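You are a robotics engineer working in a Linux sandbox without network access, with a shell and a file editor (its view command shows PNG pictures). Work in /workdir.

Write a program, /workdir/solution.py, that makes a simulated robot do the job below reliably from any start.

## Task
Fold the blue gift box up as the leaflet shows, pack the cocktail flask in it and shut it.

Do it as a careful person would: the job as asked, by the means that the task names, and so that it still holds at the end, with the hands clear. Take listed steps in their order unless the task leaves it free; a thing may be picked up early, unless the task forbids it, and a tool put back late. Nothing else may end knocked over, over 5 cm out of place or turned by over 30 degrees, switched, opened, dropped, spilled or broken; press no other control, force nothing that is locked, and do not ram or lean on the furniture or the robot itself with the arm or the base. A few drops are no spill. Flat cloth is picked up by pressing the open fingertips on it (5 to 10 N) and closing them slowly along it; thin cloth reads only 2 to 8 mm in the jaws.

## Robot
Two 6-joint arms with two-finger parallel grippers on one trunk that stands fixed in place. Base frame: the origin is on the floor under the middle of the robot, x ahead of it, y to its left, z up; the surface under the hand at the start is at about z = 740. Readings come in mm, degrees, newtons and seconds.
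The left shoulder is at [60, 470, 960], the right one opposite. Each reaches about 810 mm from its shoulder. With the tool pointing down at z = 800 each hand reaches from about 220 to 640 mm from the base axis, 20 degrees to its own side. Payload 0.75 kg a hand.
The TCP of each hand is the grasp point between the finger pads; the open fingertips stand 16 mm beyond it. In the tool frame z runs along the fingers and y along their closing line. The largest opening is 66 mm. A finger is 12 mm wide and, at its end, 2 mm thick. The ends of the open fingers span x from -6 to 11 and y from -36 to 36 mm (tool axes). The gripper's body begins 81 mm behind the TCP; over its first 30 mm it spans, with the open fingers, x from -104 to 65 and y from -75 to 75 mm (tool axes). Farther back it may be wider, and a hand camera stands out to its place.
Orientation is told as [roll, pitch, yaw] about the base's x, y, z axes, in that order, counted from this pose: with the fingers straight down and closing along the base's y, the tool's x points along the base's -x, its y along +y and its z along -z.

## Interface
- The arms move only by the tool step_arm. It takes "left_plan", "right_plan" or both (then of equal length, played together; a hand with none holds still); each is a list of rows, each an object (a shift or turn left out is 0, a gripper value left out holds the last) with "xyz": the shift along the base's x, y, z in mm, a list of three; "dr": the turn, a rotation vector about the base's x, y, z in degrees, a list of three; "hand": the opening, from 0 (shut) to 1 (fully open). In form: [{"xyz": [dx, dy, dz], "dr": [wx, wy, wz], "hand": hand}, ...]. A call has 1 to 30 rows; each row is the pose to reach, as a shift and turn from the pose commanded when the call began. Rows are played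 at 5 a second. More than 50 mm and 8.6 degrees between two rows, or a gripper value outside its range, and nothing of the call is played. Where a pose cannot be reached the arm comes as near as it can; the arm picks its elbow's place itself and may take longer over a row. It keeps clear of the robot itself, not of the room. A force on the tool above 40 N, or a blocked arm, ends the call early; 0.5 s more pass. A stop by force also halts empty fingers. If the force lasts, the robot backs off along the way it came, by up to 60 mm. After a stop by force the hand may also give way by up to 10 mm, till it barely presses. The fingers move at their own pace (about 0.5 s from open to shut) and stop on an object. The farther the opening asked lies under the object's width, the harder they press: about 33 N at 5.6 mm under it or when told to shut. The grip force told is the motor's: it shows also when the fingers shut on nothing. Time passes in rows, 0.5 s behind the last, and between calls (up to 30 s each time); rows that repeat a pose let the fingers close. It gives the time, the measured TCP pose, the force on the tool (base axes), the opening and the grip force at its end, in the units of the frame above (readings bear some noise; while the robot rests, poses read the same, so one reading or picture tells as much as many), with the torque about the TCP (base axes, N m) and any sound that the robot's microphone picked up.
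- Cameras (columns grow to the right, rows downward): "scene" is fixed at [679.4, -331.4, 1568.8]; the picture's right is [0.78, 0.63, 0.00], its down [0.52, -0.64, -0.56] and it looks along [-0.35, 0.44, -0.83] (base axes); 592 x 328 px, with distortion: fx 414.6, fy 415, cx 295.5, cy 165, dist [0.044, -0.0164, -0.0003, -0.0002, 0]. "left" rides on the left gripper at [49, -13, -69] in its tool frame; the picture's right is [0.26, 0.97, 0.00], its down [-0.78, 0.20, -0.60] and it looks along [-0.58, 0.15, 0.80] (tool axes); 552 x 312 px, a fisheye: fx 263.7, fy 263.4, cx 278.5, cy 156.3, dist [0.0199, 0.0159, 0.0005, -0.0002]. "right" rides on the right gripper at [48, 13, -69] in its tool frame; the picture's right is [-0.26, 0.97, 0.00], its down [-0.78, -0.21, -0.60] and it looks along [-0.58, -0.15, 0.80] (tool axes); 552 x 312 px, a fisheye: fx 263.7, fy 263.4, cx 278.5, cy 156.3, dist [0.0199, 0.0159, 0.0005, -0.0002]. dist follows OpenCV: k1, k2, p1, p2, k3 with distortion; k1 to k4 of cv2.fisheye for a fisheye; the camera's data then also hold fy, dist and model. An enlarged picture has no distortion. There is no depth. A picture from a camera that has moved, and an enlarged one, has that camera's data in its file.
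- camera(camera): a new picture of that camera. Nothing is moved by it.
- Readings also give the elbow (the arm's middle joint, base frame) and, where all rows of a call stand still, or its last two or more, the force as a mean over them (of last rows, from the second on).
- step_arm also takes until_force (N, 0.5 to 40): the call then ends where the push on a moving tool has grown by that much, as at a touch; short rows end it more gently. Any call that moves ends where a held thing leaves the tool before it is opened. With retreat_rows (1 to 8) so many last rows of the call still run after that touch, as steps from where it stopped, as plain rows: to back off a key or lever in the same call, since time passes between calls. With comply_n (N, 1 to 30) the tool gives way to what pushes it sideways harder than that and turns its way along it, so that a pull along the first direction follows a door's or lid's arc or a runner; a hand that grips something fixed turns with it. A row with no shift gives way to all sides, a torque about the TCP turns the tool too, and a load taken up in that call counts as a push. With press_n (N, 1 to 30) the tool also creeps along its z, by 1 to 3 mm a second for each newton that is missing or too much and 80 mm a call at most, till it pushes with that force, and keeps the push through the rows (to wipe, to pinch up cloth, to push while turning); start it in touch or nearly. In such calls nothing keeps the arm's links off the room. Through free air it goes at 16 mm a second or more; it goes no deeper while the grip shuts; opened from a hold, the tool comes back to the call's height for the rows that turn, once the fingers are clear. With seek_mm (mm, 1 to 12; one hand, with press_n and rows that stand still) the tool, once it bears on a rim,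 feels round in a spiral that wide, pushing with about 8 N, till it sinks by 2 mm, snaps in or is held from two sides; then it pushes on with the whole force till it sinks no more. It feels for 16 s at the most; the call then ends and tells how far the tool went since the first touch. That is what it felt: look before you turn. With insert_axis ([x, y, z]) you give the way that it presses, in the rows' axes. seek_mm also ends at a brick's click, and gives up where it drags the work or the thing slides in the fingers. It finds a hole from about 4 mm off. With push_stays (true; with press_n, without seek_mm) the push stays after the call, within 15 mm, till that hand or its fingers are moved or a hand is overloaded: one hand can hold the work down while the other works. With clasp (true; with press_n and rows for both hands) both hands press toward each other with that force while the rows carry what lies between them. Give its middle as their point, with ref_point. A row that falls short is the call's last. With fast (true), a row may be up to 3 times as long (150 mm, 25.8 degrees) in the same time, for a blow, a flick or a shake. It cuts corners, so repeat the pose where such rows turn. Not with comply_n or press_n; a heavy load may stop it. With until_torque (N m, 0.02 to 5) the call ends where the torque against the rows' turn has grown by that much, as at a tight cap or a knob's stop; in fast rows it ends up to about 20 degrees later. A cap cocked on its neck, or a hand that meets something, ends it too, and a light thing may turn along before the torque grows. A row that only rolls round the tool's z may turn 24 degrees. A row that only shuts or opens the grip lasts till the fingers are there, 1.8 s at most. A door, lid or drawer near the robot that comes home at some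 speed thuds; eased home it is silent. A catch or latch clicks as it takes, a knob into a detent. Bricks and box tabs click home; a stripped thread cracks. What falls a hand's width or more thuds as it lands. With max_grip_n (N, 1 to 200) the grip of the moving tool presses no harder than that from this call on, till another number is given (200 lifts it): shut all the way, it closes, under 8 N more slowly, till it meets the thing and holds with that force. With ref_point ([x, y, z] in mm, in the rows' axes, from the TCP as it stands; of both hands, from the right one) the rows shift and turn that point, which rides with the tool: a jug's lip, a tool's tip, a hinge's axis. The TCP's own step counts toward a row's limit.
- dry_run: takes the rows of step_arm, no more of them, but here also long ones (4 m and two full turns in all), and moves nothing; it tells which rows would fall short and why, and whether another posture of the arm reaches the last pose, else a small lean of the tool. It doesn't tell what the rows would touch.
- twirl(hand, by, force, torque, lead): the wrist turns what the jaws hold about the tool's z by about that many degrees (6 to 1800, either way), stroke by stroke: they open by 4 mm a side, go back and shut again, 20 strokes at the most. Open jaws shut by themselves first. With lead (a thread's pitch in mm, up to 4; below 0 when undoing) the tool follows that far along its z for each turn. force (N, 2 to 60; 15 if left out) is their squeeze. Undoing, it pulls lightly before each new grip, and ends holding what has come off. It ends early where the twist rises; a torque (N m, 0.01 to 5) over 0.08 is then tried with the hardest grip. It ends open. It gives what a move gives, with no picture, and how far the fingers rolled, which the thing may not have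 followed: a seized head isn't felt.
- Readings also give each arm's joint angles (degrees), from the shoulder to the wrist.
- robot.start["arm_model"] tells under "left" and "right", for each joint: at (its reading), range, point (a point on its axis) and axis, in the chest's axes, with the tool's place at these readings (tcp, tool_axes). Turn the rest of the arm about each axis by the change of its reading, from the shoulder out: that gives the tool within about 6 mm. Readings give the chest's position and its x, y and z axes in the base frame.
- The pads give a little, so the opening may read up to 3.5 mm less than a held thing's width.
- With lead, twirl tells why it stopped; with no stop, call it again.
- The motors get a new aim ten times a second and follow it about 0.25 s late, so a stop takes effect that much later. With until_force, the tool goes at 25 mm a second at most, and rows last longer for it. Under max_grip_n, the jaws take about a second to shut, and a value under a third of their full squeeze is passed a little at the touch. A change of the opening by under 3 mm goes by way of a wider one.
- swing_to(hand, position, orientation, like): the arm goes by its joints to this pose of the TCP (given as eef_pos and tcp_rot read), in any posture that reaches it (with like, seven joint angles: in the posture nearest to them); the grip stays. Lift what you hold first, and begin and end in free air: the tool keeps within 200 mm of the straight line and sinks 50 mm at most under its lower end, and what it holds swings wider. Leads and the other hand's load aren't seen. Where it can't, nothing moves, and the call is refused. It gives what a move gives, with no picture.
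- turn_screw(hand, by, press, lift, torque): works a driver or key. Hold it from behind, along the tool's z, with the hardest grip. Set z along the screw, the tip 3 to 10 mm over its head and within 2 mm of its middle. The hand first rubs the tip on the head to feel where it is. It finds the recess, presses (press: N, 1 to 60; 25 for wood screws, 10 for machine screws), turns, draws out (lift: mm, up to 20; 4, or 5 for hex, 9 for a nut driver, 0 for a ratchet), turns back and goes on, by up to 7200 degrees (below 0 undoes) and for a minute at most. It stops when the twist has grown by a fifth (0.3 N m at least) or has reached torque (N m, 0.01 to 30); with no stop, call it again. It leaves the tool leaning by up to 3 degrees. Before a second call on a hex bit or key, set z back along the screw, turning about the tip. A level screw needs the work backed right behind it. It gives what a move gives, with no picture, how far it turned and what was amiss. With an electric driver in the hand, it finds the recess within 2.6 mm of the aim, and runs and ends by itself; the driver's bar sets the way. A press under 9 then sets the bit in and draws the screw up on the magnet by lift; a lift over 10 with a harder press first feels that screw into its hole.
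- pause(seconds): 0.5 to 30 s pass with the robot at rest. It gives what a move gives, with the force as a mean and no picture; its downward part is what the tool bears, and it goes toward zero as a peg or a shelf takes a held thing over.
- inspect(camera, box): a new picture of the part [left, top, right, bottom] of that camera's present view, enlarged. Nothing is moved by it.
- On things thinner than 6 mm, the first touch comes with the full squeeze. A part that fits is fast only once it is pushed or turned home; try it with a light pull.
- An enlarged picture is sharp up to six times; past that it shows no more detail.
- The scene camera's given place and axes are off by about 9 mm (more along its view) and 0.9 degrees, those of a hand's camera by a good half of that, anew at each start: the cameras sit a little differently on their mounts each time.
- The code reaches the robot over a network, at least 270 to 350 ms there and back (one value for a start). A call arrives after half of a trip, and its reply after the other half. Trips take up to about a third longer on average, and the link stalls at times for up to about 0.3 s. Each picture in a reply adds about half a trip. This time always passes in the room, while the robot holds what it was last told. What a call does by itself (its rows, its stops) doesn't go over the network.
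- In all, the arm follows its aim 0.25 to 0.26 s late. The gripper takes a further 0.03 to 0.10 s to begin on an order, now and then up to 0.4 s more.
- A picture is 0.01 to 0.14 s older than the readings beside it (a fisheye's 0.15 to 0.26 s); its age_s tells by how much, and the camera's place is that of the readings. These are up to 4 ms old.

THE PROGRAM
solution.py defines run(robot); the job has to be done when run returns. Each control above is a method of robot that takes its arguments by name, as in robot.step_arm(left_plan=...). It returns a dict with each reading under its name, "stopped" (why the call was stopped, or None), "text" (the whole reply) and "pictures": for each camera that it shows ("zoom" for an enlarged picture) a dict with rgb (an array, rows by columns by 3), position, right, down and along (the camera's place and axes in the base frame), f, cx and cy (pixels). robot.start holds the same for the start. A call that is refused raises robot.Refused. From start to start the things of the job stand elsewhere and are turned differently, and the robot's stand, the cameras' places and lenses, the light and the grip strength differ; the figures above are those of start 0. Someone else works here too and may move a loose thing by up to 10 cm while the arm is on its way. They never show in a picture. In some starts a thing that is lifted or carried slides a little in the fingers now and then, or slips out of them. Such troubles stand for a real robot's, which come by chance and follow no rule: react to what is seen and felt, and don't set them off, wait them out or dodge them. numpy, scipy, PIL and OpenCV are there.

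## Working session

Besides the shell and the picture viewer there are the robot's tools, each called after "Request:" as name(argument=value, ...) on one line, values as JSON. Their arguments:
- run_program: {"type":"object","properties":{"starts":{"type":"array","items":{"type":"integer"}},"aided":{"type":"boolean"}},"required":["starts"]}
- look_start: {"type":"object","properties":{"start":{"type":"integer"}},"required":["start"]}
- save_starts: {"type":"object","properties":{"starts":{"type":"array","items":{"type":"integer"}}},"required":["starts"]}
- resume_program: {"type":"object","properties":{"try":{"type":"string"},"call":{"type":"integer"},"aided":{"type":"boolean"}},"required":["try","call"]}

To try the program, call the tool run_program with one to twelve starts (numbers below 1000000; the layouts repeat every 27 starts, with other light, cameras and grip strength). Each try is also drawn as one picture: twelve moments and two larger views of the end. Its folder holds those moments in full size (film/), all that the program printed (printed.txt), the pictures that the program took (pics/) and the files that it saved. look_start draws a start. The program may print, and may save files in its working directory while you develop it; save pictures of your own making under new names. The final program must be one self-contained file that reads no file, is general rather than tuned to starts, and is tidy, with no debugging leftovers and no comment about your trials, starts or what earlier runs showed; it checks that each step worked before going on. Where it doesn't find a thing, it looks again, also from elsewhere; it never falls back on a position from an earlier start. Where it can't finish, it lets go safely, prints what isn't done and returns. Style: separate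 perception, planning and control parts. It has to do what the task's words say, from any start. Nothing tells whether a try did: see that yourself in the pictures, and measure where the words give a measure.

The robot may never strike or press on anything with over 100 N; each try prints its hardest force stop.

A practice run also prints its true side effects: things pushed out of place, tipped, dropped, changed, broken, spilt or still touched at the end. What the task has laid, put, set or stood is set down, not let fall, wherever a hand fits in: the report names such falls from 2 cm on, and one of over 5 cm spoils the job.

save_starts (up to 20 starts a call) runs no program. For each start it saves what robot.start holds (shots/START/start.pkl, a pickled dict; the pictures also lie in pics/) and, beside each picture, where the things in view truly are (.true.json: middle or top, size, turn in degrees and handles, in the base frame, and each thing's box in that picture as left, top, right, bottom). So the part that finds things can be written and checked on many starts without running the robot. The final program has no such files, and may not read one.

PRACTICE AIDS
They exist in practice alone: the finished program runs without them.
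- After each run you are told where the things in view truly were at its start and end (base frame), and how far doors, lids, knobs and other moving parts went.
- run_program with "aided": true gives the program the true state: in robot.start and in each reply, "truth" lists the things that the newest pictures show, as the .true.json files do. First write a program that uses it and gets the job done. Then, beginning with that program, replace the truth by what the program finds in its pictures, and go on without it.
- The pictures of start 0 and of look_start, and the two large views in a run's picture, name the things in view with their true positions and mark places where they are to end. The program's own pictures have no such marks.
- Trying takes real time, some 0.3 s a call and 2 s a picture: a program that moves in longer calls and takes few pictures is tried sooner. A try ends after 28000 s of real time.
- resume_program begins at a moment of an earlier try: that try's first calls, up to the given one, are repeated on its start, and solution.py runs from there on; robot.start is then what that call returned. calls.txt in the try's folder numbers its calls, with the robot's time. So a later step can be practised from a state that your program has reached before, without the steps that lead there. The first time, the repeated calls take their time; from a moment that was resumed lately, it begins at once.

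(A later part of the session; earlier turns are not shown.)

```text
truly, at the start (base frame, mm): blue gift box middle [351.0, 129.0, 741.0], turned -80.0 degrees; cocktail flask middle [499.0, -113.0, 752.0], turned -14.0 degrees; blue gift box inside top [355.0, 130.0, 743.0], turned -80.0 degrees; blue gift box right inner wall middle [381.0, -39.0, 741.0], turned to 0.0 degrees (shut 90.0, open 0.0); blue gift box left outer wall middle [331.0, 241.0, 741.0], turned to -0.0 degrees (shut 90.0, open 0.0); blue gift box left back ear middle [406.0, 248.0, 741.0], turned to 0.0 degrees (shut 90.0, open 0.0); blue gift box back wall middle [427.0, 143.0, 741.0], turned to -0.0 degrees (shut 90.0, open 0.0); blue gift box left wall top middle [325.0, 270.0, 741.0], turned to -0.0 degrees (shut 90.0, open 0.0); blue gift box right wall top middle [376.0, -12.0, 741.0], turned to -0.0 degrees (shut 90.0, open 0.0); blue gift box left inner wall middle [320.0, 297.0, 741.0], turned to 0.0 degrees (shut 90.0, open 0.0); blue gift box left front ear middle [257.0, 221.0, 741.0], turned to -0.0 degrees (shut 90.0, open 0.0); blue gift box front wall middle [275.0, 115.0, 741.0], turned to 0.0 degrees (shut 90.0, open 0.0); blue gift box right outer wall middle [371.0, 17.0, 741.0], turned to -0.0 degrees (shut 90.0, open 0.0); blue gift box left lid wing middle [485.0, 250.0, 741.0], turned to 0.0 degrees (shut 90.0, open 0.0); blue gift box lid middle [501.0, 156.0, 741.0], turned to -0.0 degrees (shut 90.0, open 0.0); blue gift box right back ear middle [444.0, 37.0, 741.0], turned to 0.0 degrees (shut 90.0, open 0.0)
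truly, at the end (base frame, mm): blue gift box middle [427.0, 52.0, 741.0], turned -90.0 degrees; cocktail flask middle [434.0, 52.0, 754.0], turned 93.0 degrees; blue gift box inside top [431.0, 52.0, 743.0], turned -90.0 degrees; blue gift box left wall top middle [426.0, 137.0, 793.0], turned to 85.4 degrees (shut 90.0, open 0.0); blue gift box left inner wall middle [426.0, 134.0, 768.0], turned to 95.2 degrees (shut 90.0, open 0.0); blue gift box left outer wall middle [426.0, 140.0, 767.0], turned to 89.7 degrees (shut 90.0, open 0.0); blue gift box left front ear middle [394.0, 137.0, 768.0], turned to 89.4 degrees (shut 90.0, open 0.0); blue gift box front wall middle [373.0, 52.0, 766.0], turned to 83.1 degrees (shut 90.0, open 0.0); blue gift box left lid wing middle [485.0, 148.0, 843.0], turned to 0.3 degrees (shut 90.0, open 0.0); blue gift box back wall middle [480.0, 52.0, 767.0], turned to 86.8 degrees (shut 90.0, open 0.0); blue gift box lid middle [485.0, 52.0, 842.0], turned to -1.3 degrees (shut 90.0, open 0.0); blue gift box right inner wall middle [428.0, -29.0, 769.0], turned to 97.3 degrees (shut 90.0, open 0.0); blue gift box right wall top middle [428.0, -33.0, 793.0], turned to 81.8 degrees (shut 90.0, open 0.0); blue gift box right front ear middle [396.0, -33.0, 768.0], turned to 89.4 degrees (shut 90.0, open 0.0); blue gift box right outer wall middle [428.0, -37.0, 767.0], turned to 89.4 degrees (shut 90.0, open 0.0); blue gift box tuck flap middle [492.0, 52.0, 914.0], turned to -1.2 degrees (shut 90.0, open 0.0)
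truly, parts that move: blue gift box right inner wall turns from 90 (shut) to 0 (open) degrees: 0 at the start, 0 to 110.3 on the way, 97.3 at the end; blue gift box left outer wall turns from 90 (shut) to 0 (open) degrees: -0 at the start, -2.2 to 94.7 on the way, 89.7 at the end; blue gift box left back ear turns from 90 (shut) to 0 (open) degrees: 0 at the start, -68.9 to 136.3 on the way, 89.5 at the end; blue gift box back wall turns from 90 (shut) to 0 (open) degrees: -0 at the start, -0 to 137.9 on the way, 86.8 at the end; blue gift box left wall top turns from 90 (shut) to 0 (open) degrees: -0 at the start, -0 to 97.5 on the way, 85.4 at the end; blue gift box right wall top turns from 90 (shut) to 0 (open) degrees: -0 at the start, -0 to 98.2 on the way, 81.8 at the end; blue gift box left inner wall turns from 90 (shut) to 0 (open) degrees: 0 at the start, 0 to 109.1 on the way, 95.2 at the end; blue gift box left front ear turns from 90 (shut) to 0 (open) degrees: -0 at the start, -29 to 147.2 on the way, 89.4 at the end
fold_wings Trouble: the right lid wing did not stay in 2124 s real

start 10: the program ran to its end; ended at 1126 s after 578 calls; force stops 0; side effects: none; picture: runs/076_start10/film.png
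truly, at the start (base frame, mm): blue gift box middle [313.0, 168.0, 741.0], turned -38.0 degrees; cocktail flask middle [553.0, 86.0, 752.0], turned 171.0 degrees; blue gift box inside top [315.0, 171.0, 743.0], turned -38.0 degrees; blue gift box right front ear middle [351.0, 42.0, 741.0], turned to -0.0 degrees (shut 90.0, open 0.0); blue gift box left lid wing middle [332.0, 347.0, 741.0], turned to 0.0 degrees (shut 90.0, open 0.0); blue gift box tuck flap middle [451.0, 345.0, 741.0], turned to -0.0 degrees (shut 90.0, open 0.0); blue gift box lid middle [407.0, 288.0, 741.0], turned to -0.0 degrees (shut 90.0, open 0.0); blue gift box front wall middle [266.0, 107.0, 741.0], turned to 0.0 degrees (shut 90.0, open 0.0); leaflet middle [620.0, 385.0, 873.0], turned -43.0 degrees; blue gift box left back ear middle [275.0, 293.0, 741.0], turned to 0.0 degrees (shut 90.0, open 0.0); blue gift box right outer wall middle [403.0, 98.0, 741.0], turned to -0.0 degrees (shut 90.0, open 0.0); blue gift box right wall top middle [426.0, 80.0, 741.0], turned to -0.0 degrees (shut 90.0, open 0.0); blue gift box back wall middle [360.0, 229.0, 741.0], turned to -0.0 degrees (shut 90.0, open 0.0); blue gift box right inner wall middle [448.0, 63.0, 741.0], turned to 0.0 degrees (shut 90.0, open 0.0); blue gift box right lid wing middle [482.0, 230.0, 741.0], turned to 0.0 degrees (shut 90.0, open 0.0); blue gift box left front ear middle [182.0, 174.0, 741.0], turned to -0.0 degrees (shut 90.0, open 0.0)
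truly, at the end (base frame, mm): blue gift box left wall top middle [438.0, 144.0, 793.0], turned to 85.4 degrees (shut 90.0, open 0.0); blue gift box right wall top middle [443.0, -26.0, 792.0], turned to 91.1 degrees (shut 90.0, open 0.0); blue gift box left front ear middle [406.0, 143.0, 768.0], turned to 89.4 degrees (shut 90.0, open 0.0); blue gift box left outer wall middle [438.0, 148.0, 767.0], turned to 89.4 degrees (shut 90.0, open 0.0); blue gift box left inner wall middle [438.0, 140.0, 768.0], turned to 93.8 degrees (shut 90.0, open 0.0); blue gift box left lid wing middle [438.0, 133.0, 772.0], turned to 99.8 degrees (shut 90.0, open 0.0); blue gift box right front ear middle [411.0, -27.0, 768.0], turned to 89.4 degrees (shut 90.0, open 0.0); blue gift box right outer wall middle [443.0, -29.0, 767.0], turned to 89.4 degrees (shut 90.0, open 0.0); blue gift box right lid wing middle [443.0, -18.0, 772.0], turned to 88.8 degrees (shut 90.0, open 0.0); leaflet middle [620.0, 385.0, 873.0], turned -43.0 degrees; blue gift box right inner wall middle [442.0, -22.0, 768.0], turned to 88.1 degrees (shut 90.0, open 0.0); blue gift box lid middle [441.0, 59.0, 790.0], turned to 91.3 degrees (shut 90.0, open 0.0); blue gift box front wall middle [386.0, 57.0, 767.0], turned to 84.0 degrees (shut 90.0, open 0.0); blue gift box tuck flap middle [391.0, 57.0, 766.0], turned to 88.0 degrees (shut 90.0, open 0.0); blue gift box back wall middle [491.0, 60.0, 767.0], turned to 91.4 degrees (shut 90.0, open 0.0)
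truly, parts that move: blue gift box right front ear turns from 90 (shut) to 0 (open) degrees: -0 at the start, -12.6 to 146.9 on the way, 89.4 at the end; blue gift box left lid wing turns from 90 (shut) to 0 (open) degrees: 0 at the start, -0.6 to 172 on the way, 99.8 at the end; blue gift box tuck flap turns from 90 (shut) to 0 (open) degrees: -0 at the start, -2.1 to 106.9 on the way, 88 at the end; blue gift box lid turns from 90 (shut) to 0 (open) degrees: -0 at the start, -4 to 91.3 on the way, 91.3 at the end; blue gift box front wall turns from 90 (shut) to 0 (open) degrees: 0 at the start, 0 to 140.6 on the way, 84 at the end; blue gift box left back ear turns from 90 (shut) to 0 (open) degrees: 0 at the start, -70.1 to 132.6 on the way, 89.4 at the end; blue gift box right outer wall turns from 90 (shut) to 0 (open) degrees: -0 at the start, -1.1 to 94.8 on the way, 89.4 at the end; blue gift box right wall top turns from 90 (shut) to 0 (open) degrees: -0 at the start, -0.4 to 97.5 on the way, 91.1 at the end
shut_lid DONE 2393 s real

start 25: the program ran to its end; ended at 1167 s after 607 calls; force stops 2, the hardest at 41 N; side effects: w box left side is still touched; w box left inner is still touched; picture: runs/076_start25/film.png
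truly, at the start (base frame, mm): blue gift box middle [365.0, 58.0, 741.0], turned -31.0 degrees; cocktail flask middle [637.0, 93.0, 752.0], turned -133.0 degrees; blue gift box inside top [367.0, 61.0, 743.0], turned -31.0 degrees; blue gift box left lid wing middle [363.0, 238.0, 741.0], turned to 0.0 degrees (shut 90.0, open 0.0); blue gift box lid middle [444.0, 188.0, 741.0], turned to -0.0 degrees (shut 90.0, open 0.0); blue gift box tuck flap middle [482.0, 249.0, 741.0], turned to -0.0 degrees (shut 90.0, open 0.0); blue gift box left back ear middle [313.0, 178.0, 741.0], turned to 0.0 degrees (shut 90.0, open 0.0); blue gift box back wall middle [405.0, 124.0, 741.0], turned to -0.0 degrees (shut 90.0, open 0.0); blue gift box right front ear middle [417.0, -62.0, 741.0], turned to -0.0 degrees (shut 90.0, open 0.0); blue gift box front wall middle [325.0, -8.0, 741.0], turned to 0.0 degrees (shut 90.0, open 0.0); leaflet middle [544.0, 420.0, 873.0], turned -36.0 degrees; blue gift box right lid wing middle [526.0, 139.0, 741.0], turned to 0.0 degrees (shut 90.0, open 0.0); blue gift box left outer wall middle [268.0, 117.0, 741.0], turned to -0.0 degrees (shut 90.0, open 0.0); blue gift box left wall top middle [243.0, 132.0, 741.0], turned to -0.0 degrees (shut 90.0, open 0.0); blue gift box right outer wall middle [463.0, -1.0, 741.0], turned to -0.0 degrees (shut 90.0, open 0.0); blue gift box right back ear middle [496.0, 67.0, 741.0], turned to 0.0 degrees (shut 90.0, open 0.0)
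truly, at the end (base frame, mm): blue gift box middle [430.0, 54.0, 741.0], turned -89.0 degrees; cocktail flask middle [438.0, 50.0, 754.0], turned -91.0 degrees; blue gift box inside top [434.0, 54.0, 743.0], turned -89.0 degrees; blue gift box left wall top middle [429.0, 139.0, 793.0], turned to 87.4 degrees (shut 90.0, open 0.0); blue gift box left inner wall middle [429.0, 136.0, 768.0], turned to 93.2 degrees (shut 90.0, open 0.0); blue gift box left front ear middle [396.0, 139.0, 768.0], turned to 89.5 degrees (shut 90.0, open 0.0); blue gift box left outer wall middle [429.0, 143.0, 767.0], turned to 89.8 degrees (shut 90.0, open 0.0); blue gift box front wall middle [376.0, 53.0, 767.0], turned to 83.3 degrees (shut 90.0, open 0.0); blue gift box left lid wing middle [487.0, 151.0, 843.0], turned to -0.5 degrees (shut 90.0, open 0.0); blue gift box back wall middle [483.0, 55.0, 767.0], turned to 86.8 degrees (shut 90.0, open 0.0); blue gift box lid middle [488.0, 55.0, 842.0], turned to -1.2 degrees (shut 90.0, open 0.0); blue gift box right inner wall middle [432.0, -27.0, 768.0], turned to 94.4 degrees (shut 90.0, open 0.0); blue gift box right wall top middle [432.0, -31.0, 793.0], turned to 84.7 degrees (shut 90.0, open 0.0); blue gift box right front ear middle [400.0, -32.0, 768.0], turned to 89.4 degrees (shut 90.0, open 0.0); blue gift box right outer wall middle [432.0, -34.0, 767.0], turned to 89.4 degrees (shut 90.0, open 0.0); blue gift box tuck flap middle [494.0, 55.0, 914.0], turned to -1.3 degrees (shut 90.0, open 0.0)
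truly, parts that move: blue gift box left lid wing turns from 90 (shut) to 0 (open) degrees: 0 at the start, -0.9 to 0.8 on the way, -0.5 at the end; blue gift box lid turns from 90 (shut) to 0 (open) degrees: -0 at the start, -4.5 to 4.5 on the way, -1.2 at the end; blue gift box tuck flap turns from 90 (shut) to 0 (open) degrees: -0 at the start, -2.6 to -0 on the way, -1.3 at the end; blue gift box left back ear turns from 90 (shut) to 0 (open) degrees: 0 at the start, -68.2 to 133.6 on the way, 89.5 at the end; blue gift box back wall turns from 90 (shut) to 0 (open) degrees: -0 at the start, -0.1 to 136 on the way, 86.8 at the end; blue gift box right front ear turns from 90 (shut) to 0 (open) degrees: -0 at the start, -10 to 146.7 on the way, 89.4 at the end; blue gift box front wall turns from 90 (shut) to 0 (open) degrees: 0 at the start, 0 to 141.2 on the way, 83.3 at the end; blue gift box right lid wing turns from 90 (shut) to 0 (open) degrees: 0 at the start, 0 to 172 on the way, 83 at the end
fold_wings Trouble: the right lid wing did not stay in 2368 s real

start 2: the program ran to its end; ended at 956 s after 476 calls; force stops 0; side effects: w box left side is still touched; w box left inner is still touched; picture: runs/076_start2/film.png
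truly, at the start (base frame, mm): blue gift box middle [345.0, 110.0, 741.0], turned -14.0 degrees; cocktail flask middle [600.0, -119.0, 752.0], turned -43.0 degrees; blue gift box inside top [346.0, 114.0, 743.0], turned -14.0 degrees; blue gift box lid middle [381.0, 258.0, 741.0], turned to -0.0 degrees (shut 90.0, open 0.0); blue gift box tuck flap middle [398.0, 328.0, 741.0], turned to -0.0 degrees (shut 90.0, open 0.0); blue gift box right lid wing middle [474.0, 237.0, 741.0], turned to 0.0 degrees (shut 90.0, open 0.0); blue gift box back wall middle [363.0, 185.0, 741.0], turned to -0.0 degrees (shut 90.0, open 0.0); blue gift box left lid wing middle [289.0, 282.0, 741.0], turned to 0.0 degrees (shut 90.0, open 0.0); blue gift box right back ear middle [467.0, 158.0, 741.0], turned to 0.0 degrees (shut 90.0, open 0.0); leaflet middle [659.0, 301.0, 873.0], turned -53.0 degrees; blue gift box left back ear middle [259.0, 209.0, 741.0], turned to 0.0 degrees (shut 90.0, open 0.0); blue gift box front wall middle [327.0, 36.0, 741.0], turned to 0.0 degrees (shut 90.0, open 0.0); blue gift box left front ear middle [223.0, 62.0, 741.0], turned to -0.0 degrees (shut 90.0, open 0.0); blue gift box right outer wall middle [456.0, 83.0, 741.0], turned to -0.0 degrees (shut 90.0, open 0.0); blue gift box right front ear middle [431.0, 11.0, 741.0], turned to -0.0 degrees (shut 90.0, open 0.0); blue gift box left outer wall middle [234.0, 137.0, 741.0], turned to -0.0 degrees (shut 90.0, open 0.0)
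truly, at the end (base frame, mm): blue gift box middle [423.0, 48.0, 741.0], turned -90.0 degrees; cocktail flask middle [428.0, 49.0, 754.0], turned 90.0 degrees; blue gift box inside top [427.0, 48.0, 743.0], turned -90.0 degrees; blue gift box left wall top middle [423.0, 134.0, 793.0], turned to 87.9 degrees (shut 90.0, open 0.0); blue gift box left front ear middle [391.0, 134.0, 768.0], turned to 89.4 degrees (shut 90.0, open 0.0); blue gift box left inner wall middle [423.0, 130.0, 768.0], turned to 92.7 degrees (shut 90.0, open 0.0); blue gift box left outer wall middle [423.0, 137.0, 767.0], turned to 89.5 degrees (shut 90.0, open 0.0); blue gift box front wall middle [369.0, 48.0, 767.0], turned to 83.5 degrees (shut 90.0, open 0.0); blue gift box left lid wing middle [480.0, 144.0, 843.0], turned to -0.2 degrees (shut 90.0, open 0.0); blue gift box back wall middle [476.0, 48.0, 767.0], turned to 87.5 degrees (shut 90.0, open 0.0); blue gift box lid middle [480.0, 48.0, 842.0], turned to -0.6 degrees (shut 90.0, open 0.0); blue gift box right inner wall middle [423.0, -33.0, 768.0], turned to 93.9 degrees (shut 90.0, open 0.0); blue gift box right wall top middle [423.0, -37.0, 793.0], turned to 85.3 degrees (shut 90.0, open 0.0); blue gift box right front ear middle [391.0, -37.0, 768.0], turned to 89.4 degrees (shut 90.0, open 0.0); blue gift box tuck flap middle [484.0, 48.0, 914.0], turned to -1.3 degrees (shut 90.0, open 0.0); blue gift box right outer wall middle [423.0, -40.0, 767.0], turned to 89.4 degrees (shut 90.0, open 0.0)
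truly, parts that move: blue gift box lid turns from 90 (shut) to 0 (open) degrees: -0 at the start, -4 to 5 on the way, -0.6 at the end; blue gift box tuck flap turns from 90 (shut) to 0 (open) degrees: -0 at the start, -4.3 to -0 on the way, -1.3 at the end; blue gift box right lid wing turns from 90 (shut) to 0 (open) degrees: 0 at the start, 0 to 172 on the way, 83.4 at the end; blue gift box back wall turns from 90 (shut) to 0 (open) degrees: -0 at the start, -0.1 to 138.3 on the way, 87.5 at the end; blue gift box left lid wing turns from 90 (shut) to 0 (open) degrees: 0 at the start, -0.5 to 0.4 on the way, -0.2 at the end; blue gift box right back ear turns from 90 (shut) to 0 (open) degrees: 0 at the start, -5.5 to 132.6 on the way, 89.4 at the end; blue gift box left back ear turns from 90 (shut) to 0 (open) degrees: 0 at the start, -68.1 to 133.2 on the way, 89.4 at the end; blue gift box front wall turns from 90 (shut) to 0 (open) degrees: 0 at the start, 0 to 140.4 on the way, 83.5 at the end
fold_wings Trouble: the right lid wing did not stay in 2020 s real

start 7: the program ran to its end; ended at 1084 s after 569 calls; force stops 3, the hardest at 40 N; side effects: none; picture: runs/076_start7/film.png
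truly, at the start (base frame, mm): blue gift box middle [268.0, 176.0, 741.0], turned -14.0 degrees; cocktail flask middle [581.0, -93.0, 752.0], turned 52.0 degrees; blue gift box inside top [269.0, 180.0, 743.0], turned -14.0 degrees; leaflet middle [540.0, 413.0, 873.0], turned -46.0 degrees; blue gift box right lid wing middle [398.0, 302.0, 741.0], turned to 0.0 degrees (shut 90.0, open 0.0); blue gift box tuck flap middle [323.0, 394.0, 741.0], turned to -0.0 degrees (shut 90.0, open 0.0); blue gift box lid middle [305.0, 324.0, 741.0], turned to -0.0 degrees (shut 90.0, open 0.0); blue gift box right back ear middle [391.0, 224.0, 741.0], turned to 0.0 degrees (shut 90.0, open 0.0); blue gift box back wall middle [287.0, 251.0, 741.0], turned to -0.0 degrees (shut 90.0, open 0.0); blue gift box left lid wing middle [213.0, 348.0, 741.0], turned to 0.0 degrees (shut 90.0, open 0.0); blue gift box right outer wall middle [379.0, 149.0, 741.0], turned to -0.0 degrees (shut 90.0, open 0.0); blue gift box right wall top middle [407.0, 142.0, 741.0], turned to -0.0 degrees (shut 90.0, open 0.0); blue gift box left back ear middle [183.0, 275.0, 741.0], turned to 0.0 degrees (shut 90.0, open 0.0); blue gift box right inner wall middle [434.0, 135.0, 741.0], turned to 0.0 degrees (shut 90.0, open 0.0); blue gift box left outer wall middle [158.0, 204.0, 741.0], turned to -0.0 degrees (shut 90.0, open 0.0); blue gift box right front ear middle [354.0, 77.0, 741.0], turned to -0.0 degrees (shut 90.0, open 0.0)
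truly, at the end (base frame, mm): blue gift box middle [331.0, 91.0, 741.0], turned -92.0 degrees; cocktail flask middle [355.0, 89.0, 754.0], turned 88.0 degrees; blue gift box inside top [335.0, 91.0, 743.0], turned -92.0 degrees; blue gift box left lid wing middle [357.0, 171.0, 839.0], turned to 79.9 degrees (shut 90.0, open 0.0); blue gift box left wall top middle [334.0, 176.0, 793.0], turned to 89.5 degrees (shut 90.0, open 0.0); blue gift box right lid wing middle [352.0, 9.0, 839.0], turned to 76.0 degrees (shut 90.0, open 0.0); blue gift box left outer wall middle [334.0, 180.0, 767.0], turned to 89.4 degrees (shut 90.0, open 0.0); blue gift box tuck flap middle [342.0, 91.0, 900.0], turned to 50.7 degrees (shut 90.0, open 0.0); blue gift box left inner wall middle [334.0, 173.0, 768.0], turned to 89.7 degrees (shut 90.0, open 0.0); leaflet middle [540.0, 413.0, 873.0], turned -46.0 degrees; blue gift box lid middle [372.0, 90.0, 841.0], turned to 11.7 degrees (shut 90.0, open 0.0); blue gift box right wall top middle [328.0, 6.0, 792.0], turned to 95.0 degrees (shut 90.0, open 0.0); blue gift box right outer wall middle [328.0, 3.0, 767.0], turned to 89.5 degrees (shut 90.0, open 0.0); blue gift box right inner wall middle [329.0, 10.0, 767.0], turned to 84.2 degrees (shut 90.0, open 0.0); blue gift box right front ear middle [297.0, 7.0, 767.0], turned to 89.4 degrees (shut 90.0, open 0.0); blue gift box front wall middle [278.0, 93.0, 767.0], turned to 85.2 degrees (shut 90.0, open 0.0)
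truly, parts that move: blue gift box right lid wing turns from 90 (shut) to 0 (open) degrees: 0 at the start, 0 to 171.6 on the way, 76 at the end; blue gift box tuck flap turns from 90 (shut) to 0 (open) degrees: -0 at the start, -2.1 to 108 on the way, 50.7 at the end; blue gift box lid turns from 90 (shut) to 0 (open) degrees: -0 at the start, -9.1 to 31.2 on the way, 11.7 at the end; blue gift box right back ear turns from 90 (shut) to 0 (open) degrees: 0 at the start, -5.3 to 136.6 on the way, 89.4 at the end; blue gift box back wall turns from 90 (shut) to 0 (open) degrees: -0 at the start, -0.1 to 138.2 on the way, 90.2 at the end; blue gift box left lid wing turns from 90 (shut) to 0 (open) degrees: 0 at the start, -1.5 to 172 on the way, 79.9 at the end; blue gift box right outer wall turns from 90 (shut) to 0 (open) degrees: -0 at the start, -0.1 to 95.9 on the way, 89.5 at the end; blue gift box right wall top turns from 90 (shut) to 0 (open) degrees: -0 at the start, -0.5 to 96.9 on the way, 95 at the end
shut_lid Trouble: the lid did not stay shut 2297 s real

start 18: the program ran to its end; ended at 1034 s after 544 calls; force stops 0; side effects: none; picture: runs/076_start18/film.png
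truly, at the start (base frame, mm): blue gift box middle [293.0, 114.0, 741.0], turned -71.0 degrees; cocktail flask middle [450.0, -79.0, 752.0], turned -98.0 degrees; blue gift box inside top [297.0, 115.0, 743.0], turned -71.0 degrees; blue gift box right inner wall middle [350.0, -47.0, 741.0], turned to 0.0 degrees (shut 90.0, open 0.0); blue gift box right wall top middle [340.0, -21.0, 741.0], turned to -0.0 degrees (shut 90.0, open 0.0); blue gift box right outer wall middle [331.0, 6.0, 741.0], turned to -0.0 degrees (shut 90.0, open 0.0); blue gift box right front ear middle [257.0, -13.0, 741.0], turned to -0.0 degrees (shut 90.0, open 0.0); blue gift box right back ear middle [400.0, 38.0, 741.0], turned to 0.0 degrees (shut 90.0, open 0.0); blue gift box right lid wing middle [469.0, 75.0, 741.0], turned to 0.0 degrees (shut 90.0, open 0.0); blue gift box left lid wing middle [406.0, 255.0, 741.0], turned to 0.0 degrees (shut 90.0, open 0.0); blue gift box front wall middle [221.0, 88.0, 741.0], turned to 0.0 degrees (shut 90.0, open 0.0); blue gift box back wall middle [366.0, 139.0, 741.0], turned to -0.0 degrees (shut 90.0, open 0.0); blue gift box left back ear middle [328.0, 240.0, 741.0], turned to 0.0 degrees (shut 90.0, open 0.0); blue gift box tuck flap middle [504.0, 188.0, 741.0], turned to -0.0 degrees (shut 90.0, open 0.0); blue gift box lid middle [437.0, 164.0, 741.0], turned to -0.0 degrees (shut 90.0, open 0.0); blue gift box left inner wall middle [236.0, 275.0, 741.0], turned to 0.0 degrees (shut 90.0, open 0.0)
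truly, at the end (base frame, mm): blue gift box middle [453.0, 57.0, 741.0], turned -89.0 degrees; cocktail flask middle [457.0, 58.0, 754.0], turned -89.0 degrees; blue gift box left lid wing middle [450.0, 130.0, 807.0], turned to 102.4 degrees (shut 90.0, open 0.0); blue gift box left wall top middle [451.0, 142.0, 793.0], turned to 85.7 degrees (shut 90.0, open 0.0); blue gift box right lid wing middle [453.0, -17.0, 807.0], turned to 98.1 degrees (shut 90.0, open 0.0); blue gift box right wall top middle [455.0, -28.0, 793.0], turned to 85.6 degrees (shut 90.0, open 0.0); blue gift box left front ear middle [419.0, 142.0, 768.0], turned to 89.4 degrees (shut 90.0, open 0.0); blue gift box left outer wall middle [451.0, 146.0, 767.0], turned to 89.4 degrees (shut 90.0, open 0.0); blue gift box tuck flap middle [401.0, 56.0, 855.0], turned to 20.9 degrees (shut 90.0, open 0.0); blue gift box left inner wall middle [451.0, 139.0, 768.0], turned to 93.5 degrees (shut 90.0, open 0.0); blue gift box right front ear middle [423.0, -29.0, 768.0], turned to 89.4 degrees (shut 90.0, open 0.0); blue gift box right outer wall middle [456.0, -31.0, 767.0], turned to 89.4 degrees (shut 90.0, open 0.0); blue gift box right inner wall middle [455.0, -24.0, 768.0], turned to 93.5 degrees (shut 90.0, open 0.0); blue gift box lid middle [463.0, 57.0, 821.0], turned to 53.4 degrees (shut 90.0, open 0.0); blue gift box front wall middle [399.0, 56.0, 767.0], turned to 83.3 degrees (shut 90.0, open 0.0); blue gift box back wall middle [504.0, 59.0, 767.0], turned to 91.5 degrees (shut 90.0, open 0.0)
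truly, parts that move: blue gift box right inner wall turns from 90 (shut) to 0 (open) degrees: 0 at the start, 0 to 110.2 on the way, 93.5 at the end; blue gift box right wall top turns from 90 (shut) to 0 (open) degrees: -0 at the start, -0.6 to 97.4 on the way, 85.6 at the end; blue gift box right outer wall turns from 90 (shut) to 0 (open) degrees: -0 at the start, -0.3 to 95.3 on the way, 89.4 at the end; blue gift box right front ear turns from 90 (shut) to 0 (open) degrees: -0 at the start, -7.9 to 150 on the way, 89.4 at the end; blue gift box right back ear turns from 90 (shut) to 0 (open) degrees: 0 at the start, -6.6 to 131 on the way, 89.4 at the end; blue gift box right lid wing turns from 90 (shut) to 0 (open) degrees: 0 at the start, -1.2 to 172 on the way, 98.1 at the end; blue gift box left lid wing turns from 90 (shut) to 0 (open) degrees: 0 at the start, -1 to 172 on the way, 102.4 at the end; blue gift box front wall turns from 90 (shut) to 0 (open) degrees: 0 at the start, 0 to 140.2 on the way, 83.3 at the end
shut_lid Trouble: the lid did not stay shut 2165 s real

start 22: the program ran to its end; ended at 910 s after 465 calls; force stops 0; side effects: w box left side is still touched; w box left inner is still touched; picture: runs/076_start22/film.png
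truly, at the start (base frame, mm): blue gift box middle [362.0, 147.0, 741.0], turned -104.0 degrees; cocktail flask middle [416.0, -171.0, 752.0], turned -66.0 degrees; blue gift box inside top [365.0, 146.0, 743.0], turned -104.0 degrees; blue gift box right inner wall middle [320.0, -19.0, 741.0], turned to 0.0 degrees (shut 90.0, open 0.0); blue gift box right wall top middle [326.0, 8.0, 741.0], turned to -0.0 degrees (shut 90.0, open 0.0); blue gift box right outer wall middle [334.0, 36.0, 741.0], turned to -0.0 degrees (shut 90.0, open 0.0); blue gift box right front ear middle [262.0, 62.0, 741.0], turned to -0.0 degrees (shut 90.0, open 0.0); blue gift box right back ear middle [409.0, 24.0, 741.0], turned to 0.0 degrees (shut 90.0, open 0.0); blue gift box right lid wing middle [487.0, 17.0, 741.0], turned to 0.0 degrees (shut 90.0, open 0.0); blue gift box front wall middle [287.0, 166.0, 741.0], turned to 0.0 degrees (shut 90.0, open 0.0); blue gift box left outer wall middle [390.0, 257.0, 741.0], turned to -0.0 degrees (shut 90.0, open 0.0); blue gift box left front ear middle [315.0, 269.0, 741.0], turned to -0.0 degrees (shut 90.0, open 0.0); blue gift box left wall top middle [397.0, 285.0, 741.0], turned to -0.0 degrees (shut 90.0, open 0.0); blue gift box back wall middle [436.0, 128.0, 741.0], turned to -0.0 degrees (shut 90.0, open 0.0); blue gift box left inner wall middle [404.0, 313.0, 741.0], turned to 0.0 degrees (shut 90.0, open 0.0); blue gift box left back ear middle [461.0, 232.0, 741.0], turned to 0.0 degrees (shut 90.0, open 0.0)
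truly, at the end (base frame, mm): blue gift box middle [430.0, 53.0, 741.0], turned -89.0 degrees; cocktail flask middle [439.0, 52.0, 754.0], turned -89.0 degrees; blue gift box inside top [434.0, 53.0, 743.0], turned -89.0 degrees; blue gift box left wall top middle [427.0, 138.0, 793.0], turned to 88.3 degrees (shut 90.0, open 0.0); blue gift box left front ear middle [396.0, 137.0, 768.0], turned to 89.4 degrees (shut 90.0, open 0.0); blue gift box left inner wall middle [428.0, 135.0, 768.0], turned to 92.3 degrees (shut 90.0, open 0.0); blue gift box left outer wall middle [427.0, 141.0, 767.0], turned to 89.6 degrees (shut 90.0, open 0.0); blue gift box front wall middle [376.0, 51.0, 767.0], turned to 84.5 degrees (shut 90.0, open 0.0); blue gift box left lid wing middle [484.0, 150.0, 843.0], turned to -0.2 degrees (shut 90.0, open 0.0); blue gift box back wall middle [482.0, 54.0, 767.0], turned to 87.8 degrees (shut 90.0, open 0.0); blue gift box lid middle [486.0, 54.0, 842.0], turned to -1.0 degrees (shut 90.0, open 0.0); blue gift box right inner wall middle [432.0, -29.0, 769.0], turned to 96.8 degrees (shut 90.0, open 0.0); blue gift box right front ear middle [400.0, -33.0, 768.0], turned to 89.4 degrees (shut 90.0, open 0.0); blue gift box right wall top middle [432.0, -32.0, 793.0], turned to 82.3 degrees (shut 90.0, open 0.0); blue gift box right outer wall middle [432.0, -36.0, 767.0], turned to 89.4 degrees (shut 90.0, open 0.0); blue gift box tuck flap middle [490.0, 54.0, 914.0], turned to -1.3 degrees (shut 90.0, open 0.0)
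truly, parts that move: blue gift box right inner wall turns from 90 (shut) to 0 (open) degrees: 0 at the start, 0 to 109.6 on the way, 96.8 at the end; blue gift box right wall top turns from 90 (shut) to 0 (open) degrees: -0 at the start, -0 to 97.8 on the way, 82.3 at the end; blue gift box right outer wall turns from 90 (shut) to 0 (open) degrees: -0 at the start, -0 to 96.4 on the way, 89.4 at the end; blue gift box right front ear turns from 90 (shut) to 0 (open) degrees: -0 at the start, -9.9 to 148.2 on the way, 89.4 at the end; blue gift box right back ear turns from 90 (shut) to 0 (open) degrees: 0 at the start, -5.2 to 134.4 on the way, 89.4 at the end; blue gift box right lid wing turns from 90 (shut) to 0 (open) degrees: 0 at the start, 0 to 172 on the way, 82 at the end; blue gift box front wall turns from 90 (shut) to 0 (open) degrees: 0 at the start, 0 to 141.1 on the way, 84.5 at the end; blue gift box left outer wall turns from 90 (shut) to 0 (open) degrees: -0 at the start, -1.6 to 95.1 on the way, 89.6 at the end
fold_wings Trouble: the right lid wing did not stay in 1994 s real
```

```bash
cd /workdir; tail -4 runs/076_start14/log.txt | cut -c1-200; tail -5 runs/076_start14/printed.txt | cut -c1-300; for s in 9 4 18; do echo "## $s"; sed -n '/== shut_lid/,$p' runs/076_start$s/log.txt | grep -v '^  \|Traceback' | cut -c1-150; done; sed -n '/^class Wing/,/^class SideFlap/p' src/d2_plans.py
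```

```text
== survey call 0 t=0
0 leaflet [522.9 438.6 -42. ] 0.79 flask [ 563.8 -160.3  173.8] 0.65  x=423 y=28 h=66 
## 9
== shut_lid call 472 t=909
472 (24, -1) room 1  
476 LOOK slr [ 0.1  0.6 -0.2] fw+0 bw+1 l-1 rlw+14 0.3s  
477 start l [ 51.  45. 239.] e[ 0.1 -0.1 -0.4] 0.3 F[-9.  7. -3.] g44.0 
478 near l [ 48.  12. 163.] e[-2.3 -0.2 -2.6] 0.6 F[-6.  6.  1.] g44.0 
479 gripped l [ 49.  11. 164.] e[-1.2 -1.1 -2.5] 0.3 F[-8.  8.  1.] g2.0 
480 half l [ 45.  10. 160.] e[-0.7 -1.8  0.2] 0.9 F[ 0.  0. 13.] g2.0 l=2 tf=55 t=3 
481 folded l [ 51.  10. 151.] e[ 2.4 -1.9  2.2] 0.7 F[-1.  2. 16.] g2.0 tf=105 t=5 
482 back l [ 32.  10. 158.] e[-0.6 -2.3 -0.7] 0.3 F[-0. -1.  3.] g2.0 l=6 tf=54 t=0 
483 bent l [-18.  11. 139.] e[-1.3 -2.  -2.7] 0.4 F[ 3. -4.  9.] g2.0 rwt=95 bw=92 l=34 rlw=82 tf=34 
484 eased l [ 15.  10. 154.] e[ 1.5 -0.4 -0.6] 0.4 F[-0. -2. -8.] g2.0 riw=84 l=13 tf=53 y=59 
485 free l [ 16.   9. 156.] e[ 1.9 -1.2  1.5] 0.5 F[ 1. -3. -5.] g25.8 
486 off l [-25.  30. 176.] e[ 3.  -1.2  3.1] 0.8 F[ 4. -7. -5.] g25.8 
491 LOOK slr [-0.3  0.1 -0.1] fw+1 bw+1 l-2 tf+2 1.5s  
491 (18,) room 5  
495 LOOK slr [-0.2  0.2 -0. ] fw+1 bw+0 l-1 0.3s  
496 start l [ 26.  15. 199.] e[ 0.9  0.5 -3.1] 0.4 F[ 16. -13.   2.] g47.9 
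497 near l [ 16.   3. 167.] e[-0.8  0.5  1.1] 0.2 F[ 2. -1.  4.] g47.9 
498 down l [  6.   1. 131.] e[-0.   0.9 -3.2] 0.5 F[ 11. -10.   2.] g48.2 l=21 tf=92 
499 down l [  0.  -1. 118.] e[-2.  -2.3 -1.4] 0.4 F[-5.  3.  6.] g46.5 l=26 tf=104 x=439 
500 leaning l [ -7.   1. 107.] e[ 2.3 -0.6  2.1] 0.4 F[ 3. -2. -0.] g46.8 l=33 tf=112 x=434 
501 leaning l [ 2.  1. 98.] e[ 9.5 -0.6 11.1] 1.8 F[ 6. -5.  5.] g47.6 l=26 tf=75 x=420 y=57 
502 entering l [ 6.  2. 79.] e[9.5 1.5 4.5] 0.9 F[ 3. -1.  7.] g48.2 l=34 tf=63 x=412 
503 entered l [11.  3. 70.] e[12.   2.5  6.3] 1.3 F[ 3. -1.  8.] g48.7 tf=71 x=407 
504 loose l [25.  3. 73.] e[11.1  2.8  4.3] 1.2 F[-1.  3. 13.] g48.4 l=10 rlw=86 tf=85 x=387 t=2 
505 shut l [32.  0. 79.] e[17.6  0.6 18.3] 3.0 F[-5.  7. 24.] g48.2 l=0 tf=87 x=385 t=4 
506 held l [32.  1. 79.] e[17.1  0.9 18.3] 3.0 F[ 3. -0. 23.] g48.2 h=0 
507 off l [ 42.  14. 127.] e[ 1.4 -1.  -2. ] 0.3 F[ 2. -3. -5.] g47.3 l=2 tf=48 x=370 y=64 
511 LOOK slr [ 0.1  0.2 -0.1] fw+1 bw+0 l-1 tf+41 1.4s  l=7 x=368 t=0 
<run_path>.Trouble: the lid did not stay shut

END Trouble: the lid did not stay shut
## 4
== shut_lid call 563 t=1060
563 (24, -1) room 1  
567 LOOK slr [-0.2  0.2 -0.1] fw+1 bw+1 l-1 0.3s  
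568 start l [ 48.  44. 238.] e[ 0.5 -0.4 -1.4] 0.3 F[-5.  2.  0.] g44.0 
569 near l [ 47.  12. 164.] e[-1.8 -0.4 -2.4] 0.3 F[-4.  3.  1.] g44.0 
570 gripped l [ 47.  11. 163.] e[-2.  -0.6 -2.5] 0.3 F[-5.  4.  2.] g1.9 
571 half l [ 46.  11. 159.] e[ 1.1 -1.2 -0.5] 0.8 F[ 1.  1. 13.] g1.9 tf=56 x=395 t=4 
572 folded l [ 50.  11. 150.] e[ 2.4 -1.3  1.8] 0.1 F[-2.  2. 16.] g1.9 tf=105 
573 back l [ 31.  11. 158.] e[-1.5 -1.8 -0.7] 0.5 F[-1. -1.  4.] g1.9 tf=54 l=5 t=0 
574 bent l [-21.  11. 136.] e[-3.2 -2.1 -4.9] 0.7 F[-2. -0. 10.] g1.9 tf=31 l=36 
575 eased l [ 14.  10. 154.] e[ 2.  -0.9 -0.6] 0.2 F[-1. -2. -2.] g1.9 tf=52 l=14 x=398 
576 free l [ 14.  10. 157.] e[ 2.3 -1.2  1.9] 0.3 F[-1. -2. -7.] g25.9 
577 off l [-29.  30. 175.] e[ 1.1 -1.5  1.7] 0.5 F[ 5. -6. -5.] g25.9 
581 LOOK slr [-0.7 -0.2 -0. ] fw+2 bw+0 l-1 tf+2 1.9s  
581 (18,) room 2  
585 LOOK slr [-0.5  0.2 -0. ] fw+2 bw+0 l-1 0.3s  
586 start l [ 23.  13. 210.] e[-0.4 -0.6  7.8] 0.7 F[-3.  2. -0.] g47.8 
587 near l [ 17.   0. 167.] e[ 1.6 -1.8  0.9] 0.1 F[0. 0. 2.] g47.8 
588 down l [  3.   1. 129.] e[-2.   0.8 -4.5] 0.8 F[12. -9.  2.] g48.1 tf=89 l=24 
589 down l [  1.  -1. 117.] e[-2.5 -0.6 -2.1] 0.9 F[-1. -1.  6.] g48.3 tf=104 l=27 
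590 leaning l [-13.   0. 103.] e[-0.7  0.2 -1. ] 0.3 F[ 8. -8.  1.] g47.5 l=39 
591 leaning l [-25.   0.  85.] e[-0.6  0.3 -1.4] 0.4 F[ 6. -6.  0.] g47.8 l=55 
592 entering l [-29.   0.  72.] e[-0.8  0.2 -2.8] 0.5 F[ 3. -5.  0.] g47.8 tf=102 l=65 
593 entered l [-33.  -1.  71.] e[0. 0. 0.] 0.0 F[-2.  1.  2.] g47.5 tf=97 l=67 stopped in row 1 (left hand): the held thing left the tool; the command
594 entered l [-35.  -1.  63.] e[ 0.9 -0.  -0.3] 1.0 F[-1. -1.  7.] g47.5 l=72 x=403 
595 loose l [-38.   1.  63.] e[ 2.1  4.2 -5.6] 1.1 F[-5.  5.  4.] g47.2 tf=94 l=83 y=26 h=-9 
596 shut l [-39.   3.  58.] e[ 2.5  5.8 -1.9] 1.3 F[-8.  6. 15.] g46.2 tf=88 l=91 
597 held l [-39.   3.  59.] e[ 2.5  5.7 -1.8] 1.3 F[ 1.  0. 12.] g46.4 
598 off l [-29.  21. 125.] e[ 1.7  2.  -3.8] 1.2 F[ 1. -1. -5.] g47.0 
603 LOOK slr [-0.9  0.  -0.1] fw+3 bw-1 l-0 1.9s  
END DONE
## 18
== shut_lid call 506 t=959
506 (18, -1) room 3  
510 LOOK slr [-0.4  0.1 -0.3] fw+1 bw-0 l+0 0.4s  
511 start l [ 45.  37. 241.] e[-0.1  0.1 -0.5] 0.1 F[-11.   8.  -4.] g44.0 
512 near l [ 47.  10. 167.] e[-0.1 -1.5  0.6] 0.2 F[ 2. -1.  4.] g44.0 
513 gripped l [ 46.  10. 165.] e[-1.1 -2.2 -0.6] 0.1 F[-3.  2.  6.] g2.0 
514 half l [ 41.   9. 160.] e[-3.3 -2.7  0.6] 0.7 F[ 1. -2. 15.] g2.0 tf=55 l=2 t=3 
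515 folded l [ 44.   9. 150.] e[-2.2 -2.8  1.6] 0.4 F[-4.  4. 18.] g2.0 tf=105 l=-1 x=437 
516 back l [ 27.   9. 159.] e[-5.1 -3.1 -0.4] 0.8 F[-2. -1.  7.] g2.0 tf=53 l=6 x=435 t=0 
517 bent l [-27.   9. 134.] e[-8.4 -2.5 -6.9] 1.3 F[-2. -1.  9.] g2.0 tf=29 l=39 h=2 
518 eased l [  6.   9. 153.] e[-4.2 -2.  -1.5] 0.4 F[-1. -2.  0.] g2.0 tf=49 l=17 x=439 
519 free l [  9.  11. 153.] e[-1.2 -0.1 -1.8] 0.2 F[ 2. -4. -7.] g26.0 
520 off l [-34.  25. 172.] e[-0.5 -1.  -1. ] 0.6 F[ 4. -8. -6.] g26.0 
524 LOOK slr [-0.7  0.1  0.1] fw+1 bw+1 l-1 tf+2 1.6s  y=57 
524 (18,) room 5  
528 LOOK slr [-0.8  0.2 -0.1] fw+0 bw-0 l-0 0.4s  
529 start l [ 15.  13. 199.] e[ 0.3 -0.9 -3.5] 0.2 F[ 14. -12.   2.] g48.0 
530 near l [ 11.   2. 166.] e[ 1.2 -0.2 -0.5] 0.2 F[ 2. -1.  4.] g48.0 
531 down l [ -4.   1. 127.] e[-3.5  0.8 -3.6] 0.5 F[ 2. -3.  4.] g48.2 tf=87 l=28 
532 down l [-10.   0. 113.] e[-3.3 -0.3 -3.2] 0.5 F[-4.  2.  4.] g50.5 tf=95 l=34 x=444 
533 leaning l [-22.   1. 102.] e[-0.7  0.2 -0.4] 0.1 F[ 7. -8.  0.] g51.0 l=44 
534 leaning l [-38.  -1.  85.] e[-3.2 -1.3 -1.2] 0.6 F[ 4. -6. -2.] g47.5 tf=80 l=62 x=449 
535 entering l [-43.  -1.  71.] e[-1.7 -0.4 -3.5] 0.8 F[-1. -1.  5.] g47.8 tf=78 l=70 x=451 
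536 entered l [-48.  -1.  62.] e[-3.7 -0.6 -1.6] 0.4 F[-0. -1.  6.] g47.5 tf=74 l=76 
537 loose l [-52.   1.  64.] e[-0.7  1.3 -4.3] 0.7 F[-6.  5.  5.] g47.8 tf=49 l=83 x=453 
538 shut l [-51.   1.  63.] e[1.3 1.3 2.5] 1.0 F[-7.  8. 17.] g46.5 tf=5 l=88 
539 held l [-51.   1.  63.] e[1.3 1.1 2.2] 1.1 F[ 2. -2. 14.] g46.8 tf=0 
540 off l [-41.  23. 126.] e[-0.1  1.8 -3.3] 0.6 F[ 1. -1. -6.] g47.5 tf=21 l=53 
544 LOOK slr [-0.8 -0.1  0. ] fw+1 bw-1 l+0 tf+69 2.0s  
<run_path>.Trouble: the lid did not stay shut

END Trouble: the lid did not stay shut
class Wing:
    """The ways of a hand that pushes a wing of the lid round with its front finger, then squeezes it against the lid."""

    WIDE, NARROW, SWEEP = 42.0, 26.0, (14, 36, 58, 78, 96, 112)

    def __init__(self, box, hand, lean, azimuth):
        self.frame, self.side = box.frame, SIDE[hand]
        self.now, self.hinge = (box.frame.local(b.place("lid", (152, self.side * 77.3, CARD / 2)))
                                for b in (box, box.changed({"back wall": 91, "lid": 2})))
        self.axes = stance(box.frame, 0, self.side * lean, azimuth)
        self.corner = 5.5 * box.frame.dir(0, -self.side * cosd(lean), sind(lean))

    def way(self, x, y, span=WIDE, back=0.0, **more):
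        """The front fingertip's inner corner is x before the crease and y outward of it."""
        point = self.frame(self.hinge + vec(span / 2 - x, self.side * y, 0))
        return Way(point - self.corner - back * self.axes[:, 2], self.axes, **more)

    def normal(self, angle):
        return self.frame.dir(-cosd(angle), -self.side * sind(angle), 0)

    def on(self, angle, force):
        c, n = cosd(angle), sind(angle)
        return self.way(26 * n - np.interp(angle, (0, 90), (12, 1.5)) * c, 26 * c + 1.5 * n, push=force * self.normal(angle))

    def plan(self):
        behind = self.hinge[0] - self.now[0] - 28
        return [("start", [self.way(behind, 22, back=45, gap=self.WIDE)]), ("near", [self.way(behind, 22)]),
                ("round", [self.on(a, 3) for a in self.SWEEP]), ("narrow", self.NARROW),
                ("in", [self.way(15, -22, self.NARROW, push=3 * self.normal(90), rows=3)]), ("squeezed", 0),
                ("held", [self.way(15, -22, self.NARROW, push=3 * self.normal(90), rows=10)]), ("free", self.WIDE),
                ("off", [self.way(24, 4), self.way(24, 22), self.way(24, 22, back=40)])]


def tuck_plan(box, hand, slant, flip, peak=108.0):
    """Fold the tuck flap, then bend the lid's crease by it; pushing down keeps the box from sliding."""
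    def way(state, **more):
        return panel_grip(state, "tuck flap", 216, SIDE[hand] * 12, slant, flip, **more)

    def bent(lid, tuck, force, **more):
        return way(box.changed({"back wall": 91, "lid": lid, "tuck flap": tuck}), push=-force * UP, **more)

    def folded(tuck, **more):
        return bent(-1 - tuck / 15, tuck, 9, **more)

    return [("start", [way(box, back=80, gap=44)]), ("near", [way(box)]), ("gripped", 0),
            ("half", [way(box, push=-5 * UP, rows=2)] + [folded(a) for a in (0, 15, 30, 45, 60)]),
            ("folded", [folded(a) for a in np.linspace(72, peak, 4)] + [folded(peak, rows=8)]),
            ("back", [folded(90), folded(72), bent(2, 56, 10)]),
            ("bent", [bent(12, 48, 10), bent(22, 41, 9), bent(32, 35, 7), bent(32, 35, 7, rows=3)]),
            ("eased", [bent(22, 46, 3), bent(12, 54, 0)]), ("free", 26), ("off", [bent(12, 54, 0, back=50)])]


class Corner:
    """The ways of a hand whose fingers straddle the crease between the lid and its tuck flap."""

    def __init__(self, box, hand, slant):
        self.box, self.side, self.slant = box, SIDE[hand], slant

    def state(self, lid, tuck):
        return self.box.changed({"back wall": 91, "lid": lid - 1, "tuck flap": tuck})

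    def way(self, point, lean, span, finger, back=0.0, **more):
        """The rear (1) or the front (-1) fingertip is at the point."""
        frame = self.box.frame
        axes = frame.axes @ turn((0, lean, 0)) @ tool_axes(-vec(0, self.side * sind(self.slant), cosd(self.slant)), y=vec(1, 0, 0))
        edge_of_tip = 5.5 * sind(self.slant) * frame.dir(sind(lean), 0, cosd(lean))
        return Way(point - finger * axes[:, 1] * span / 2 + edge_of_tip - back * axes[:, 2], axes, **more)

    def on_tuck(self, state, reach, lean, span, **more):
        return self.way(state.place("tuck flap", (202 + reach, 0, -0.5)), lean, span, -1, **more)

    def on_lid(self, state, reach, lean, span, **more):
        return self.way(state.place("lid", (202 - reach, 0, -0.5)), lean, span, 1, **more)

    def plan(self, tuck=104.0, reach=37.0):
        ends = [self.state(0, tuck).place(name, (202 + d, 0, -0.5)) for name, d in (("lid", 2 - reach), ("tuck flap", reach))]
        chord = self.box.frame.axes.T @ (ends[0] - ends[1])
        span, slope = np.linalg.norm(chord), np.degrees(np.arctan2(-chord[2], chord[0]))

        now, rest = self.box.angles["lid"] + 1, self.box.angles["tuck flap"]
        formed = max(now + 10, 22)

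        def pushed(part, angle, force):
            return self.on_tuck(self.state(now + part * (formed - now), angle), reach, slope - formed, span, push=-force * UP)

        def gripped(lid):
            return self.on_tuck(self.state(lid, tuck), reach, slope - lid, span, push=-2 * UP)

        def pressed(lid, lean, force, **more):
            return self.on_lid(self.state(lid, 0), reach - 2, lean, span, push=-force * UP, **more)

        leaning = [gripped(a) for a in np.linspace(formed, 54, 5)[1:]]
        return [("start", [self.on_tuck(self.box, reach, slope - formed, span, back=45, gap=span)]),
                ("near", [self.on_tuck(self.box, reach, slope - formed, span, back=6)]),
                ("down", [pushed(0.05, rest + 6, 1), pushed(0.27, 75, 2), pushed(0.55, 88, 2.5)]),
                ("down", [pushed(0.82, 98, 2.5), pushed(1, tuck, 2.5)]),
                ("leaning", leaning[:2]), ("leaning", leaning[2:]),
                ("entering", [gripped(a) for a in (59, 63)]),
                ("entered", [gripped(a) for a in (67, 71)]),
                ("loose", [pressed(74, -18, 4), pressed(78, -2, 5)]),
                ("shut", [pressed(84, 8, 6), pressed(90, 10, 9, rows=3)]),
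                ("held", [pressed(90, 10, 9, rest=True, rows=28)]),
                ("off", [pressed(87, 10, 0, rows=3), pressed(87, 10, 0, back=70)])]


class SideFlap:
```

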